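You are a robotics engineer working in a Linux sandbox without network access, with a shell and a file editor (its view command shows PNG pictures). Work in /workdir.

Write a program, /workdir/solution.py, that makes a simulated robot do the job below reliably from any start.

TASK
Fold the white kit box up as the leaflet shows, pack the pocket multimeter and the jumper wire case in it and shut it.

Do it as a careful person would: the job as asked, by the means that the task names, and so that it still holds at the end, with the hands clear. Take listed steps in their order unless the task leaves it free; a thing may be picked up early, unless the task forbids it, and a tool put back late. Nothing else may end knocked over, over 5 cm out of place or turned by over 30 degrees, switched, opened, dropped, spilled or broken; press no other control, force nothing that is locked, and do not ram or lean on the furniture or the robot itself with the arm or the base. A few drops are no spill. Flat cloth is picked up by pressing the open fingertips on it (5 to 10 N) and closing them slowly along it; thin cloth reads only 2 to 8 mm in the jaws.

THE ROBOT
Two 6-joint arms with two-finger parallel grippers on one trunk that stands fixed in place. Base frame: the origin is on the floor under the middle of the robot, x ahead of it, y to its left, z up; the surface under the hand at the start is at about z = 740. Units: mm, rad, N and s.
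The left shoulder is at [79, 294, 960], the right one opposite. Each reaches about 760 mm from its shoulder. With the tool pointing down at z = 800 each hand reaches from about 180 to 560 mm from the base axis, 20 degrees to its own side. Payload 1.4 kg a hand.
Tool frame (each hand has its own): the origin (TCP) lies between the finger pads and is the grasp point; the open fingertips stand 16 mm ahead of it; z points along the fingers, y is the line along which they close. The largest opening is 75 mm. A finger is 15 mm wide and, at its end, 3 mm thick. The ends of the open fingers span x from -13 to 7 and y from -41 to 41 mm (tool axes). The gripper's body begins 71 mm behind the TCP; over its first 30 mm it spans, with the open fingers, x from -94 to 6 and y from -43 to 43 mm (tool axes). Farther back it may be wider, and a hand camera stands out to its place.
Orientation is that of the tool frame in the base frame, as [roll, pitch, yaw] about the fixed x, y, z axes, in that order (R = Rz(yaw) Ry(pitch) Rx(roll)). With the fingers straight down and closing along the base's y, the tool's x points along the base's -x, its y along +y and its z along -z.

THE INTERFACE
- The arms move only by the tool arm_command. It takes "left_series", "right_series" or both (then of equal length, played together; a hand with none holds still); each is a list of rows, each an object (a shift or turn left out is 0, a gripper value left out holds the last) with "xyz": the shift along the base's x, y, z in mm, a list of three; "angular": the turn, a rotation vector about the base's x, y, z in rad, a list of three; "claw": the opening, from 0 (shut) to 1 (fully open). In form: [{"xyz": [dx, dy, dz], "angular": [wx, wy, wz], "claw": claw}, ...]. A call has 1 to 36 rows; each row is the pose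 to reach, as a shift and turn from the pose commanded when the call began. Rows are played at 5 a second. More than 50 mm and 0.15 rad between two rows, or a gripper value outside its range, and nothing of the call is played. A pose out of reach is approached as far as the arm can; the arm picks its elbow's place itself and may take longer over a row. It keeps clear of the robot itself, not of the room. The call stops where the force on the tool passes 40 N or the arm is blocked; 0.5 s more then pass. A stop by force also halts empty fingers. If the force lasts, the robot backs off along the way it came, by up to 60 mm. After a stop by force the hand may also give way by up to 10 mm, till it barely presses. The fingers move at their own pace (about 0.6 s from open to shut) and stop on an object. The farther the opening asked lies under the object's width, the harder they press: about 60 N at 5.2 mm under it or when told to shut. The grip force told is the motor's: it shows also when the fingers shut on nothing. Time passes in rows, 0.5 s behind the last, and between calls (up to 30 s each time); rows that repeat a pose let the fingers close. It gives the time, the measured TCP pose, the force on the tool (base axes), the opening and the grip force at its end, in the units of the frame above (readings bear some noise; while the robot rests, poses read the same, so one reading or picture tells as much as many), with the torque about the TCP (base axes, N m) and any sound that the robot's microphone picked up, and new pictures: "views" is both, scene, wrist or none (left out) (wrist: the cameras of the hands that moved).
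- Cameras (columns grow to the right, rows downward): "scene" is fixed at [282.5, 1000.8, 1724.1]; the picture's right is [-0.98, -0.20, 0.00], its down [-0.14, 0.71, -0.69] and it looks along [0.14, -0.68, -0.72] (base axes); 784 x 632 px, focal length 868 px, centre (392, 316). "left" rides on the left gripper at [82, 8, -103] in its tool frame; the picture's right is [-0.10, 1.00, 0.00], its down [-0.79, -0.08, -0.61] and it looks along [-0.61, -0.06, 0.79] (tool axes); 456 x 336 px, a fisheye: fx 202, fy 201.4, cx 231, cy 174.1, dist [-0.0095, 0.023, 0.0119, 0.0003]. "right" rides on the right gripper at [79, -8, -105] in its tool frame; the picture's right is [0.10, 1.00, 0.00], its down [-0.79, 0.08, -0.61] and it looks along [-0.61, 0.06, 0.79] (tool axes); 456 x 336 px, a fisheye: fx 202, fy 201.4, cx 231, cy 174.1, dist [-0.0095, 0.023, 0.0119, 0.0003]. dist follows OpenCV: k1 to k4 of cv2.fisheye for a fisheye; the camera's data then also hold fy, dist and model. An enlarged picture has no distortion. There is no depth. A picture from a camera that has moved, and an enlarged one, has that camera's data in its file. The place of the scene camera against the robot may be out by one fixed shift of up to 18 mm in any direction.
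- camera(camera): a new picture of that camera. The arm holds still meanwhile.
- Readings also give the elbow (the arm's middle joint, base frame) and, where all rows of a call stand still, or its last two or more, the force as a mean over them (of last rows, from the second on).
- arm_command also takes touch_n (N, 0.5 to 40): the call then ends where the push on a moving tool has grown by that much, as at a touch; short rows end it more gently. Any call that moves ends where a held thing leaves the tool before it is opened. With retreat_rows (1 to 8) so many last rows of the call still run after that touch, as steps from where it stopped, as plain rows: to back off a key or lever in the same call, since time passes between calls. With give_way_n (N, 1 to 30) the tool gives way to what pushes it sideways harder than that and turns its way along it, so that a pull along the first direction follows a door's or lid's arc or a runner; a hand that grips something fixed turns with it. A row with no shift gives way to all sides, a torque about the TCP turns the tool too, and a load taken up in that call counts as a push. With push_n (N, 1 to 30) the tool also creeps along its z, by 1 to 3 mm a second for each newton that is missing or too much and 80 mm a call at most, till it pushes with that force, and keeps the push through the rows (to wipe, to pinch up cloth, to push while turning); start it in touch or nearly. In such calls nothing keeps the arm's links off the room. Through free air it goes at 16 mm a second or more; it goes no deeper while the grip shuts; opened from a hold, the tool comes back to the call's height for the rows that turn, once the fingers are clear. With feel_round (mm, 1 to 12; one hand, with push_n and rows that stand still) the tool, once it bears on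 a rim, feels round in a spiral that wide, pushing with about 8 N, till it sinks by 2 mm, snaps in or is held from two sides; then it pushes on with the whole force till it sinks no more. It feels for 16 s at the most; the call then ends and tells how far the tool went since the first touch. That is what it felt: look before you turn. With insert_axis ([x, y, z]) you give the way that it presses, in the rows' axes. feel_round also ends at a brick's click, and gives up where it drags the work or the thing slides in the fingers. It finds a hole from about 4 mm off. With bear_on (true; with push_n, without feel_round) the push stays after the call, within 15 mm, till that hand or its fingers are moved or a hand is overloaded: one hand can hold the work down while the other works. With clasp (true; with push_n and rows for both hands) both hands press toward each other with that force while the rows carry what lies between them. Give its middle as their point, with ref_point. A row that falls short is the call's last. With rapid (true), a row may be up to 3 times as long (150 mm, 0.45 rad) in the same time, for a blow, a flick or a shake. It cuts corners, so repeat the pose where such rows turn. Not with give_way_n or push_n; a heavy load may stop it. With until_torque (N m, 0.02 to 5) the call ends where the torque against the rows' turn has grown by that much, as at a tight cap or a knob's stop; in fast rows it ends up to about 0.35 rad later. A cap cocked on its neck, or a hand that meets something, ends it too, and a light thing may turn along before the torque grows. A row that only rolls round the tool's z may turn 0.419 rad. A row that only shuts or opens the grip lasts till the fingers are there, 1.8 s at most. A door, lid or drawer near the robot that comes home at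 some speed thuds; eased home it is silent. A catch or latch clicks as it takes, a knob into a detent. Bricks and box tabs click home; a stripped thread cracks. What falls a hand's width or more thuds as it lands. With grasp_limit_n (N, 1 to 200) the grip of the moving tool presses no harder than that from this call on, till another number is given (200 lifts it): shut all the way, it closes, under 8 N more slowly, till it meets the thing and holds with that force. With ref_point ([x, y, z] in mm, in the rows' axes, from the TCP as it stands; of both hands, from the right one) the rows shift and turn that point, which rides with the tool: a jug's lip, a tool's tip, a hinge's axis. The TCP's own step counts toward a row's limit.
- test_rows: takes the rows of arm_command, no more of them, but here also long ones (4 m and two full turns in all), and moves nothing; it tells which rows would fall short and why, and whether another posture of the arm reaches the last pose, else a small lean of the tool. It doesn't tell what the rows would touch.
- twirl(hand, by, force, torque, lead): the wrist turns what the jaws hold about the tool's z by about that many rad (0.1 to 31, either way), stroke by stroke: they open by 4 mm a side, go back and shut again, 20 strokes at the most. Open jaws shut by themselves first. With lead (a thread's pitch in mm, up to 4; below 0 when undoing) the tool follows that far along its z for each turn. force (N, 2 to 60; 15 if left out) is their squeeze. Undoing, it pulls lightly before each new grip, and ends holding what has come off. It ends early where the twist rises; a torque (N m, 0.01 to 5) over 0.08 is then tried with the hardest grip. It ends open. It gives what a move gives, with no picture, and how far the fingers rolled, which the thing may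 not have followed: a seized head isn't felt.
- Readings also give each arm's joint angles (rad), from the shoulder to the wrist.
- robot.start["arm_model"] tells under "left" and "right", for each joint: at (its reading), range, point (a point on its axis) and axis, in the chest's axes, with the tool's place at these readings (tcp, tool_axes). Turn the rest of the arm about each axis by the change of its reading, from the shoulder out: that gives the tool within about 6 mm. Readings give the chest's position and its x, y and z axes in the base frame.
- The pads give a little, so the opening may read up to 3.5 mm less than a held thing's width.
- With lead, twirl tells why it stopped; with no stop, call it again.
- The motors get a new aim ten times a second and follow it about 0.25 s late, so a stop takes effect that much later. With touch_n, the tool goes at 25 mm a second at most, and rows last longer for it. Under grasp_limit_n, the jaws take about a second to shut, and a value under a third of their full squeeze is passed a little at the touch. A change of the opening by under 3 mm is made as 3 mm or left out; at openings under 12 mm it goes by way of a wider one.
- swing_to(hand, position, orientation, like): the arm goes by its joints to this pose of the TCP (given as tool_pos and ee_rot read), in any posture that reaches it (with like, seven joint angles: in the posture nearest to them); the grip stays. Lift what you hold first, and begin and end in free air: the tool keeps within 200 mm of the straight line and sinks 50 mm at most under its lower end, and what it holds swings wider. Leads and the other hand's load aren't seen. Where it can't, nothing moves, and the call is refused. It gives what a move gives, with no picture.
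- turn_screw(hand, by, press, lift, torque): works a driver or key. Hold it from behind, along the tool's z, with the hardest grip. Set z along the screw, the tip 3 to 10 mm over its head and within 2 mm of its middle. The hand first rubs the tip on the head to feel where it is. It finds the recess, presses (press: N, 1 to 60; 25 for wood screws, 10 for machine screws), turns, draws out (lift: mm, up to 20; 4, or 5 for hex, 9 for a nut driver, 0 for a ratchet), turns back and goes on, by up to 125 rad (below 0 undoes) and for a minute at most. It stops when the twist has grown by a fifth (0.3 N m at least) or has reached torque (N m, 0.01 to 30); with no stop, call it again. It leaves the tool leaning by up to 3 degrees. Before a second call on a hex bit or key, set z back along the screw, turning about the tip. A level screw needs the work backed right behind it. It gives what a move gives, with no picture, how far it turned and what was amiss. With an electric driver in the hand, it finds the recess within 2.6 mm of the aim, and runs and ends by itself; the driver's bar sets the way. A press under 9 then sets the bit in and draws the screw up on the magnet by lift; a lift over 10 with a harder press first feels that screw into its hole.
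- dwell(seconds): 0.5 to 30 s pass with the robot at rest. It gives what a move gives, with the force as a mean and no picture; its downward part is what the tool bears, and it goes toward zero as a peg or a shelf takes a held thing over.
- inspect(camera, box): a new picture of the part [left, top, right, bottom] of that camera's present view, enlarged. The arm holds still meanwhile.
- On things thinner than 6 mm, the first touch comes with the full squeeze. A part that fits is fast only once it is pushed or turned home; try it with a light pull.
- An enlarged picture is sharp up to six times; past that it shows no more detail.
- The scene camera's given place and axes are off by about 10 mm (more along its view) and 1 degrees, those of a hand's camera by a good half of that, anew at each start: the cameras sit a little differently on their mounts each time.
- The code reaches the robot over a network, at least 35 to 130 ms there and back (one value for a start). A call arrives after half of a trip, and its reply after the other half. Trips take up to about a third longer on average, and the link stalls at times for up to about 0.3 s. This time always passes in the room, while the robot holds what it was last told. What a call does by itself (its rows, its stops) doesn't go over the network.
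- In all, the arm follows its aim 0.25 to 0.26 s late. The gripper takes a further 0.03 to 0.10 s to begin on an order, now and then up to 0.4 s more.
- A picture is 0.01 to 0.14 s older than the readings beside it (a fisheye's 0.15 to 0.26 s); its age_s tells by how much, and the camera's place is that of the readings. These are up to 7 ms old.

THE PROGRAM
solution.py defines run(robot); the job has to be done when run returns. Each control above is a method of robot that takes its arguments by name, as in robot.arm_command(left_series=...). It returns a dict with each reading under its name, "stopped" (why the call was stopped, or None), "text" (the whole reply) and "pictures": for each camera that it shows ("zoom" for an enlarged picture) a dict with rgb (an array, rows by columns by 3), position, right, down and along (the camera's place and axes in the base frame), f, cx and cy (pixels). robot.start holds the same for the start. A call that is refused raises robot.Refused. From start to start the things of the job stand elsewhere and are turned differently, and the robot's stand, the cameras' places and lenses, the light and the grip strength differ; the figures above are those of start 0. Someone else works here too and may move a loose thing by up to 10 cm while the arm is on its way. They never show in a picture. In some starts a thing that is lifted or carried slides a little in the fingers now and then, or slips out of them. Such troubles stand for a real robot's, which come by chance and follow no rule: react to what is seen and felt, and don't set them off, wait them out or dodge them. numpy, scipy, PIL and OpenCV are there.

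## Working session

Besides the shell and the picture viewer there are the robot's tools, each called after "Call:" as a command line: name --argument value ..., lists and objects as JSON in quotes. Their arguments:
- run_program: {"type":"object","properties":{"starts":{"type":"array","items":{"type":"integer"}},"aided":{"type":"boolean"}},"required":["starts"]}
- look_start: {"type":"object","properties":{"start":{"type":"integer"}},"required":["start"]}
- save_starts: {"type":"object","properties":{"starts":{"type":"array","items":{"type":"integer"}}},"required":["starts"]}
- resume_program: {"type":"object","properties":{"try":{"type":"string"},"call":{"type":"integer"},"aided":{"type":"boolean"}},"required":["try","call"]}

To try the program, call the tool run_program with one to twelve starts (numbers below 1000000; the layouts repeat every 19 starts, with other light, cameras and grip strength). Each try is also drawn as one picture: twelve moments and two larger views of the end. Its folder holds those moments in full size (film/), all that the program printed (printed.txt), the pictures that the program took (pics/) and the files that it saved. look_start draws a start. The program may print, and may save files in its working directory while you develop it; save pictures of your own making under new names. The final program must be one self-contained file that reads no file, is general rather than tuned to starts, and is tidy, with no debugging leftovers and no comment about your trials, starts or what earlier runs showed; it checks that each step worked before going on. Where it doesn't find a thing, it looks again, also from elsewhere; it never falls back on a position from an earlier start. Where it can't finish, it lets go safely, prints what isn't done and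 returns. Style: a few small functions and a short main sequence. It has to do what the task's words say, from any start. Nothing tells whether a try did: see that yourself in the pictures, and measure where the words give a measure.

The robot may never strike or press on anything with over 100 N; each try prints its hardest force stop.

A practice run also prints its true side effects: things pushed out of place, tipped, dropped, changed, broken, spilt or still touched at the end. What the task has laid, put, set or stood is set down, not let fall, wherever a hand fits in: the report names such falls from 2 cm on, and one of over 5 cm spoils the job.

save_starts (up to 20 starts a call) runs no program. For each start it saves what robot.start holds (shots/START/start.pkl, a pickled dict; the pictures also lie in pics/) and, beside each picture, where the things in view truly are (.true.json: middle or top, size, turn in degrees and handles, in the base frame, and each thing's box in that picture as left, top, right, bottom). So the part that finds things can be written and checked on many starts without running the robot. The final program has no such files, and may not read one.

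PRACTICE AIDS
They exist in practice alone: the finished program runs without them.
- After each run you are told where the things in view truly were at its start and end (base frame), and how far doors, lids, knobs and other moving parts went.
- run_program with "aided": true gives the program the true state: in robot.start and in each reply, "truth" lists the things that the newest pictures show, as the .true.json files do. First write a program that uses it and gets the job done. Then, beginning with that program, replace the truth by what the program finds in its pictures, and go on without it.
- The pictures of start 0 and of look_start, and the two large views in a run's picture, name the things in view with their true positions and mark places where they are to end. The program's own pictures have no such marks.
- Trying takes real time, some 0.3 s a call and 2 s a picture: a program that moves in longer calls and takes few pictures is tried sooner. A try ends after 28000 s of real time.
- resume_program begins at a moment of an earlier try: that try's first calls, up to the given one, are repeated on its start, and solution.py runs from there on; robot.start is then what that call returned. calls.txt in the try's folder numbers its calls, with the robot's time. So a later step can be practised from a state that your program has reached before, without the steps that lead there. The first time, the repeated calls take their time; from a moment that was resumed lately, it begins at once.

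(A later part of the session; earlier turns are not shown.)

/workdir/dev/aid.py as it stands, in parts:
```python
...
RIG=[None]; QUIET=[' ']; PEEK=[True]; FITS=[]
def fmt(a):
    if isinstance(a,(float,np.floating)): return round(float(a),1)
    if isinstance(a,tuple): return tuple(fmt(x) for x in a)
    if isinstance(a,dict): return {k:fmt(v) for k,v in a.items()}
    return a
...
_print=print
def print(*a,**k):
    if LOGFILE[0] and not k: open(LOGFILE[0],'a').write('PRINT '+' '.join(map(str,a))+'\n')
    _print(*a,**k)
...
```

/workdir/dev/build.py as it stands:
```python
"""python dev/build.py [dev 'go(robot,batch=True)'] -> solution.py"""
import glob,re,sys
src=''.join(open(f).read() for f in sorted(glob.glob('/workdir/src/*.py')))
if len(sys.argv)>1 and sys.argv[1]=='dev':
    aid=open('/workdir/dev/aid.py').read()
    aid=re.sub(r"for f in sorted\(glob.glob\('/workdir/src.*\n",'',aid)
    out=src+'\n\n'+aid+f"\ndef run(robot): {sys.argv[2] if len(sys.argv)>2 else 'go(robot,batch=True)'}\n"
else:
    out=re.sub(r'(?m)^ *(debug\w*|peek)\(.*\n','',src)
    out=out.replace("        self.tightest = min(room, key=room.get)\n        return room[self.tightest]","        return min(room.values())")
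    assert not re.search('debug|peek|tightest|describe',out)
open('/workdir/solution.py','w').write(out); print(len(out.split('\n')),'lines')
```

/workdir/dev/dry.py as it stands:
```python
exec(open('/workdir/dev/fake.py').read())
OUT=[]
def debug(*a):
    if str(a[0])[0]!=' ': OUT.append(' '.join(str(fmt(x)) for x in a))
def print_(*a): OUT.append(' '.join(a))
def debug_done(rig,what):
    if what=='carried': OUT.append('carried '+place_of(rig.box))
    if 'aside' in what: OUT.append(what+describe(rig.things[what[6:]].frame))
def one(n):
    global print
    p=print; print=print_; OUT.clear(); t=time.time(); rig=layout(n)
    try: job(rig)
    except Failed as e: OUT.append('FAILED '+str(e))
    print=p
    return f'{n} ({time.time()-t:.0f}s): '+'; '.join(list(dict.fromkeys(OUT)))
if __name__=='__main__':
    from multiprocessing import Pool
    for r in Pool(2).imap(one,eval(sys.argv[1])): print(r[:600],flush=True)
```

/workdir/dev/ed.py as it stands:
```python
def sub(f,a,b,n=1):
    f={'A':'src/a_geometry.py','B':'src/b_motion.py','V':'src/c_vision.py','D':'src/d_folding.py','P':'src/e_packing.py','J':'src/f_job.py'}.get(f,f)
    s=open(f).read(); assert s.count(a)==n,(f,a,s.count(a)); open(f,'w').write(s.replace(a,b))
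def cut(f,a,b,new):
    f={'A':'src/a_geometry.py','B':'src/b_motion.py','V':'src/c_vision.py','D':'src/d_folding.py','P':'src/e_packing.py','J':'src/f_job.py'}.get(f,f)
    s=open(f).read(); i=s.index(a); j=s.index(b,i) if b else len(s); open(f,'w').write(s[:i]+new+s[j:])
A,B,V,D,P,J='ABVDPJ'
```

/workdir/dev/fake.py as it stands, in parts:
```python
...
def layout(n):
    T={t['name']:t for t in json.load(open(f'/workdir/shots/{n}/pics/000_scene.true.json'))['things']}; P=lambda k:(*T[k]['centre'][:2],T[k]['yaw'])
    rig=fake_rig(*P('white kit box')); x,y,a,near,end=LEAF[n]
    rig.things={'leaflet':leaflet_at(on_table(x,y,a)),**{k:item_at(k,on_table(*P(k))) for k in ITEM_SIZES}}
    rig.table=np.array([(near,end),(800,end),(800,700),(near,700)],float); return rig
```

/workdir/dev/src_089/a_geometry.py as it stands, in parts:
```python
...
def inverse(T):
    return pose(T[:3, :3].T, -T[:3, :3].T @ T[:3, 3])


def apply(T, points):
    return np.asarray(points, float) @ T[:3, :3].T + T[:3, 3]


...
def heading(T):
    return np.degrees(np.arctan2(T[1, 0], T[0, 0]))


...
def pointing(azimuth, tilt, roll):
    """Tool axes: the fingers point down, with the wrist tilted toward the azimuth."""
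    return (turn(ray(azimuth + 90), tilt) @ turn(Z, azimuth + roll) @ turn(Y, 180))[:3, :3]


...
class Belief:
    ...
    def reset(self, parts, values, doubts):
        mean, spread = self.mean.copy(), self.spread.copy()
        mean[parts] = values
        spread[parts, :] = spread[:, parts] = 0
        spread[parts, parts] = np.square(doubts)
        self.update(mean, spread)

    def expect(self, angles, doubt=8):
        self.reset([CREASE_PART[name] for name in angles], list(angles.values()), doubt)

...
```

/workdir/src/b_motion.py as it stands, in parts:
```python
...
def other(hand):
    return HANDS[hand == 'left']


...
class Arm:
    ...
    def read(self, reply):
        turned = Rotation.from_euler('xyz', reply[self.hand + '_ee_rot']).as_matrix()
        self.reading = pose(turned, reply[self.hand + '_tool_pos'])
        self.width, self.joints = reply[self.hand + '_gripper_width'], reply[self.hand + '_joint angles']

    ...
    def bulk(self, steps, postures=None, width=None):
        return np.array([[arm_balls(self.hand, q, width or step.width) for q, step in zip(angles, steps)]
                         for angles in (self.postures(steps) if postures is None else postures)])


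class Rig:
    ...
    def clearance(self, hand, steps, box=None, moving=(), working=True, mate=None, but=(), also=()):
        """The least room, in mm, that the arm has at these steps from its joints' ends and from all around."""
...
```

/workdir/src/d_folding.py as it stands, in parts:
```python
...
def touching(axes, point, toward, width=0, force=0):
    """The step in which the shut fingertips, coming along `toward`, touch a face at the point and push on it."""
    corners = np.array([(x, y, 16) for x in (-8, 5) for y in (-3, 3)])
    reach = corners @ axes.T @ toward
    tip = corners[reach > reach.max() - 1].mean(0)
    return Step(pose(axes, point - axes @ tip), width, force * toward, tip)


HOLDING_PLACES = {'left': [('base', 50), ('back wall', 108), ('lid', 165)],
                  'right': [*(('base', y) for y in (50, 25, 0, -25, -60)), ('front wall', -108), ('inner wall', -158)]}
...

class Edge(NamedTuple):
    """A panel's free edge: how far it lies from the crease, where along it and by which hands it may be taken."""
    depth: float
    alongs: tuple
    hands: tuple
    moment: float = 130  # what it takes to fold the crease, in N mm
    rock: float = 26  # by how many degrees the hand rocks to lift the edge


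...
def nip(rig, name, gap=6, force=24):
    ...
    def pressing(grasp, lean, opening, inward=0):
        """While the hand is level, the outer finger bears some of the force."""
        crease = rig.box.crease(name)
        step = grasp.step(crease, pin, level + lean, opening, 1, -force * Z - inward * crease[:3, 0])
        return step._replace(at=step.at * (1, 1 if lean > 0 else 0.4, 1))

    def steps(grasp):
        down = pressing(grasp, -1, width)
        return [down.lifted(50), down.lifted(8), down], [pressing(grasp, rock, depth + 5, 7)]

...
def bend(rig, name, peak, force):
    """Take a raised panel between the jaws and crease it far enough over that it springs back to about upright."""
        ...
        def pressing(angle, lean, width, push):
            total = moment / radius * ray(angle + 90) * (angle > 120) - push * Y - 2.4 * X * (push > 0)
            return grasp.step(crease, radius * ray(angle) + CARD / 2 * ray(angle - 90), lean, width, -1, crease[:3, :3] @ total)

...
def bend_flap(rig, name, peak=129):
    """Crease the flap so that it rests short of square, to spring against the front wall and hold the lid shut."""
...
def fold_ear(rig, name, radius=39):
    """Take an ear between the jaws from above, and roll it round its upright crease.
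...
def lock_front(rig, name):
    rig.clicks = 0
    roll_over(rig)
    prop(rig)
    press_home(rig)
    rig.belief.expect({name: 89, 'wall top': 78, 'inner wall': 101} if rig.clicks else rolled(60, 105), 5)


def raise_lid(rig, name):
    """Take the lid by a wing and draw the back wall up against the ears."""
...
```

```bash
cd /workdir; grep -h "^T " runs/090_start*/log.txt | cut -c1-140; python - <<'EOF'
import sys; sys.path.insert(0,'dev')
from ed import *
sub(D,"[pressing(grasp, rock, depth + 5, 7)]","[pressing(grasp, rock - 3, depth + 5)]")
EOF
OMP_NUM_THREADS=1 timeout 560 python dev/dry.py "[0,1,2,3,4,5,6,7,8,9,15]"
```

```text
T ls l 0 1 (25, 15, 6) 67 65(10) 64(14) 64(18) 64(22) 63(27) 62(31) 61(34)
T rs l 0 -1 (25, 15, 6) 60 59(10) 58(13) 58(17) 58(21) 58(24) 57(28) 55(32)
T rlw l 0 -1 (22, 6, 0) 54 43(10) 11(0)
T lfp l 0 -1 (22, 6, 8) 63 56(12) 56(16) 53(20) 52(24) 52(28) 31(9) 0(9)
T ls l 0 1 (22, 6, 0) 72 64(1) 0(0)
T llw l 0 -1 (25, 15, 6) 51 50(12) 50(16) 50(20) 50(24) 49(28) 23(10)
T lfp l 0 -1 (22, 10, 0) 55 55(11) 54(6) 10(0)
T ls r 0 -1 (22, 6, 8) 73 66(10) 66(14) 66(18) 20(3)
T rs r -12 1 (25, 15, 6) 63 60(9) 60(13) 60(17) 59(21) 58(25) 57(29) 33(11)
T llw l 0 -1 (22, 6, 0) 58 53(11) 35(1) 0(1)
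T lfp l 0 -1 (22, 10, 6) 56 55(11) 55(15) 55(19) 53(24) 52(28) 52(33) 49(35)
T ls r 0 -1 (22, 10, 6) 73 66(10) 66(14) 66(18) 65(22) 65(26) 64(30) 63(35)
T rs r -12 1 (22, 6, 8) 71 64(9) 64(13) 61(17) 57(20) 51(22) 51(25) 51(29)
T llw l 0 1 (22, 10, 0) 54 54(12) 53(16) 39(3) 0(3)
T lfp l 12 -1 (22, 6, 0) 64 51(10) 46(14) 41(17) 36(19) 36(22) 36(24) 36(27)
T ls r 12 -1 (25, 15, 6) 62 61(10) 61(14) 60(18) 60(22) 59(26) 59(29) 58(33)
T rs l 0 -1 (22, 6, 0) 68 63(11) 48(0) 22(0)
T rlw l 0 -1 (22, 10, 6) 50 49(12) 49(15) 49(19) 48(23) 48(27) 31(10) 1(10)
T llw l 0 -1 (22, 6, 8) 50 50(12) 29(0) 0(0)
T lfp l 0 -1 (25, 15, 6) 55 55(11) 55(16) 54(20) 54(25) 53(29) 52(34) 50(37)
0 (34s): aside jumper wire case@380,-260,-45; aside pocket multimeter@280,-220,-45; carried 382,55,-2.0; The box is folded up, packed and shut.
1 (36s): carried 377,55,0.0; The box is folded up, packed and shut.
2 (34s): aside jumper wire case@380,-260,0; carried 382,55,-2.0; The box is folded up, packed and shut.
3 (35s): aside jumper wire case@500,-220,135; aside pocket multimeter@360,-220,0; carried 402,55,-10.0; carried 382,55,-2.0; The box is folded up, packed and shut.
4 (33s): carried 397,55,-10.0; carried 382,55,-2.0; The box is folded up, packed and shut.
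5 (34s): aside jumper wire case@340,-260,-45; carried 382,55,-2.0; The box is folded up, packed and shut.
6 (35s): aside jumper wire case@380,-260,0; carried 382,55,-2.0; The box is folded up, packed and shut.
7 (35s): carried 382,55,-2.0; The box is folded up, packed and shut.
8 (40s): aside jumper wire case@380,-260,0; aside pocket multimeter@280,-260,0; carried 382,55,-2.0; The box is folded up, packed and shut.
9 (33s): carried 382,55,-2.0; The box is folded up, packed and shut.
15 (32s): carried 382,55,-2.0; The box is folded up, packed and shut.
```

```bash
cd /workdir; cat > /tmp/t1.py <<'EOF'
exec(open('/workdir/dev/fake.py').read())
LOG=[]
def debug(*a):
    s=' '.join(str(fmt(x)) for x in a)
    if 'plan' in s and 'look' not in s or 'travel' in s or 'STOP' in s: _print(s)
_plan=debug_plan
def debug_plan(what,choice,room_of):
    if what=='hold the box': what+=str(apply(inverse(RIG[0].box.frame)@choice.pose,TIP).round())
    _plan(what,choice,room_of)
rig=layout(15); rig.belief.reset(PLACE_PART,(380,57,-1),1)
rig.belief.expect({'right side':91,'left side':91,'right front ear':88,'left front ear':88,'right back ear':-20,'left back ear':-20,'front wall':49,'wall top':44,'inner wall':50})
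lock_front(rig,'front wall')
for n in ('left back ear','right back ear'): fold_ear(rig,n)
for n in ('right lid wing','left lid wing'): bend(rig,n,165,8)
bend_flap(rig,'lid flap'); raise_lid(rig,'back wall')
EOF
OMP_NUM_THREADS=1 python /tmp/t1.py
```

```text
 plan roll the wall over right -45 0 1 8.8 arm
 plan hold the box[ 0. 48.  5.] z[-0.01,-0.71,-0.71]x[-1.0,0.02,-0.0] 19.0 right back ear
 plan prop the inner wall 10 10.2 arm
 plan press the wall home 0 0 0 -55 25.0 strain
 plan fold the left back ear left -27.0 90.0 -1 20 150 19.5 joints
 plan hold the box[ 46. -19.   7.] z[-0.28,0.5,-0.82]x[-0.49,-0.81,-0.33] 18.4 right side
 plan fold the right back ear left 27.0 -90.0 -1 0 150 20.8 strain
 plan hold the box[-46. -19.   7.] z[0.3,0.49,-0.82]x[0.46,-0.82,-0.33] 17.0 strain
 plan raise the right lid wing left 65 0 -1 25.0 strain
 plan hold the box[-45.  52.   5.] z[0.01,0.71,-0.71]x[-1.0,0.02,-0.0] 22.3 strain
 plan bend the right lid wing left 65 0 -1 25.0 strain
 plan hold the box[-45.  52.   5.] z[0.01,0.71,-0.71]x[-1.0,0.02,-0.0] 22.3 strain
 plan raise the left lid wing left -80 0 1 18.1 stand
 plan hold the box[-45.  52.   5.] z[0.01,0.71,-0.71]x[-1.0,0.02,-0.0] 22.3 strain
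 plan bend the left lid wing left -65 0 -1 25.0 strain
 plan hold the box[-45.  52.   5.] z[0.01,0.71,-0.71]x[-1.0,0.02,-0.0] 22.3 strain
 plan raise the lid flap left 0 0 -1 25.0 strain
 plan hold the box[-45.  52.   5.] z[0.01,0.71,-0.71]x[-1.0,0.02,-0.0] 22.3 strain
 plan bend the flap left 0 0 -1 25.0 strain
 plan hold the box[-45.  52.   5.] z[0.01,0.71,-0.71]x[-1.0,0.02,-0.0] 22.3 strain
 plan raise the lid right lid wing left 40 38 1 15.7 joints
 plan hold the box[-49.   6.   6.] z[0.01,0.42,-0.91]x[0.81,-0.53,-0.24] 21.7 stand
```

```bash
cd /workdir; cat > /tmp/t1.py <<'EOF'
exec(open('/workdir/dev/fake.py').read())
def debug(*a): pass
rig=layout(15); rig.belief.reset(PLACE_PART,(380,57,-1),1)
rig.belief.expect({'right side':91,'left side':91,'right front ear':88,'left front ear':88,'right back ear':88,'left back ear':88,'front wall':90,'wall top':78,'inner wall':101})
_hold=hold
def hold(rig,hand,name,work,sweep=()):
    mate=rig.arms[other(hand)].bulk(work); away=heading(rig.box.frame)-90; _print(name,len(work))
    for y in (50,66,108,150):
        R=[]
        for x,swing,tilt,roll in itertools.product((0,-45,45,-70,70),(0,-30,30),(55,45,35,25,15),(90,-90,55,-55,125,-125)):
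            s=touching(pointing(away+swing,tilt,roll),apply(rig.box.frame,(x,y,3)),-Z,force=18)
            r=rig.clearance(hand,[s],mate=mate,also=sweep); R.append((round(r,1),rig.tightest,x,swing,tilt,roll))
        _print(' ',y,sorted(R)[::-1][:4])
    _hold(rig,hand,name,work,sweep)
for n in ('right lid wing','left lid wing'):
    rig.belief.expect({n:24}); bend(rig,n,165,8)
EOF
OMP_NUM_THREADS=1 python /tmp/t1.py | sed 's/np.float64//g'
```

```text
right lid wing 11
  50 [((25.0), 'strain', 0, 0, 35, 125), ((25.0), 'strain', 0, 0, 15, 90), ((25.0), 'strain', 0, 0, 15, 55), ((25.0), 'strain', 0, -30, 15, 90)]
  66 [((25.0), 'strain', 0, 0, 15, 55), ((25.0), 'strain', 0, -30, 15, 90), ((25.0), 'strain', -45, 30, 35, 55), ((25.0), 'strain', -45, 30, 25, 55)]
  108 [((5.7), 'strain', 0, 0, 35, 55), ((5.6), 'strain', 0, -30, 25, 90), ((5.0), 'strain', 0, 0, 45, 55), ((4.7), 'arm', 0, 0, 45, 125)]
  150 [((3.0), 'strain', -70, -30, 35, -90), ((1.9), 'strain', -70, -30, 45, -125), ((1.8), 'strain', -45, -30, 35, 90), ((1.6), 'strain', -70, 0, 35, -90)]
left lid wing 11
  50 [((25.0), 'strain', 0, 0, 35, 125), ((25.0), 'strain', 0, 0, 25, 125), ((25.0), 'strain', 0, 0, 15, 90), ((25.0), 'strain', 0, -30, 15, 125)]
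  66 [((25.0), 'strain', -45, 30, 35, 55), ((25.0), 'strain', -45, 30, 25, 55), ((25.0), 'strain', -45, 0, 25, 90), ((25.0), 'strain', -70, 30, 45, 90)]
  108 [((7.4), 'strain', 0, 0, 45, 125), ((5.0), 'strain', 0, 0, 45, 55), ((3.4), 'right back ear', 45, -30, 25, 125), ((2.9), 'left side', 0, 0, 55, 125)]
  150 [((6.3), 'arm', -70, 30, 55, 90), ((4.8), 'right back ear', -45, 30, 55, 90), ((3.9), 'strain', 45, 0, 45, 125), ((2.3), 'arm', 0, 0, 55, 125)]
```

```bash
cd /workdir; python - <<'EOF'
import sys,re; sys.path.insert(0,'dev')
from ed import *
old=open('dev/src_089/d_folding.py').read()
cut(D,"HOLDING_PLACES =","class Edge",old[old.index("HOLDING_PLACES ="):old.index("class Edge")])
f='src/d_folding.py'; s=open(f).read()
s,n=re.subn(r"hold\(rig, (other\(hand\)|'left'|'right'), (name|'front wall'), ",r"hold(rig, \1, ",s); print(n)
open(f,'w').write(s)
EOF
OMP_NUM_THREADS=1 timeout 560 python dev/dry.py "[3,15]"; python dev/build.py dev; python -c "
import ast;ast.parse(open('/workdir/solution.py').read())"; grep -n "open(" solution.py | cut -c1-150
```

```text
7
3 (28s): aside jumper wire case@500,-220,135; aside pocket multimeter@360,-220,0; carried 402,55,-10.0; carried 382,55,-2.0; The box is folded up, packed and shut.
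15 (24s): carried 382,55,-2.0; The box is folded up, packed and shut.
2081 lines
1959:    if LOGFILE[0]: open(LOGFILE[0],'a').write(line+'\n')
1963:    if LOGFILE[0] and not k: open(LOGFILE[0],'a').write('PRINT '+' '.join(map(str,a))+'\n')
2022:    if LOGFILE[0]: pickle.dump(({**vars(self),'rgb':self.rgb.astype('f2')},dump(rig),rig.seen and (rig.seen.frame,rig.seen.angles)),open(f'shot{s
2041:    if LOGFILE[0]: pickle.dump(dump(rig),open(key(rig.reply),'wb'))
2067:        restore(rig,pickle.load(open(near[-1],'rb'))); LAST.update(rig.box.angles)
```

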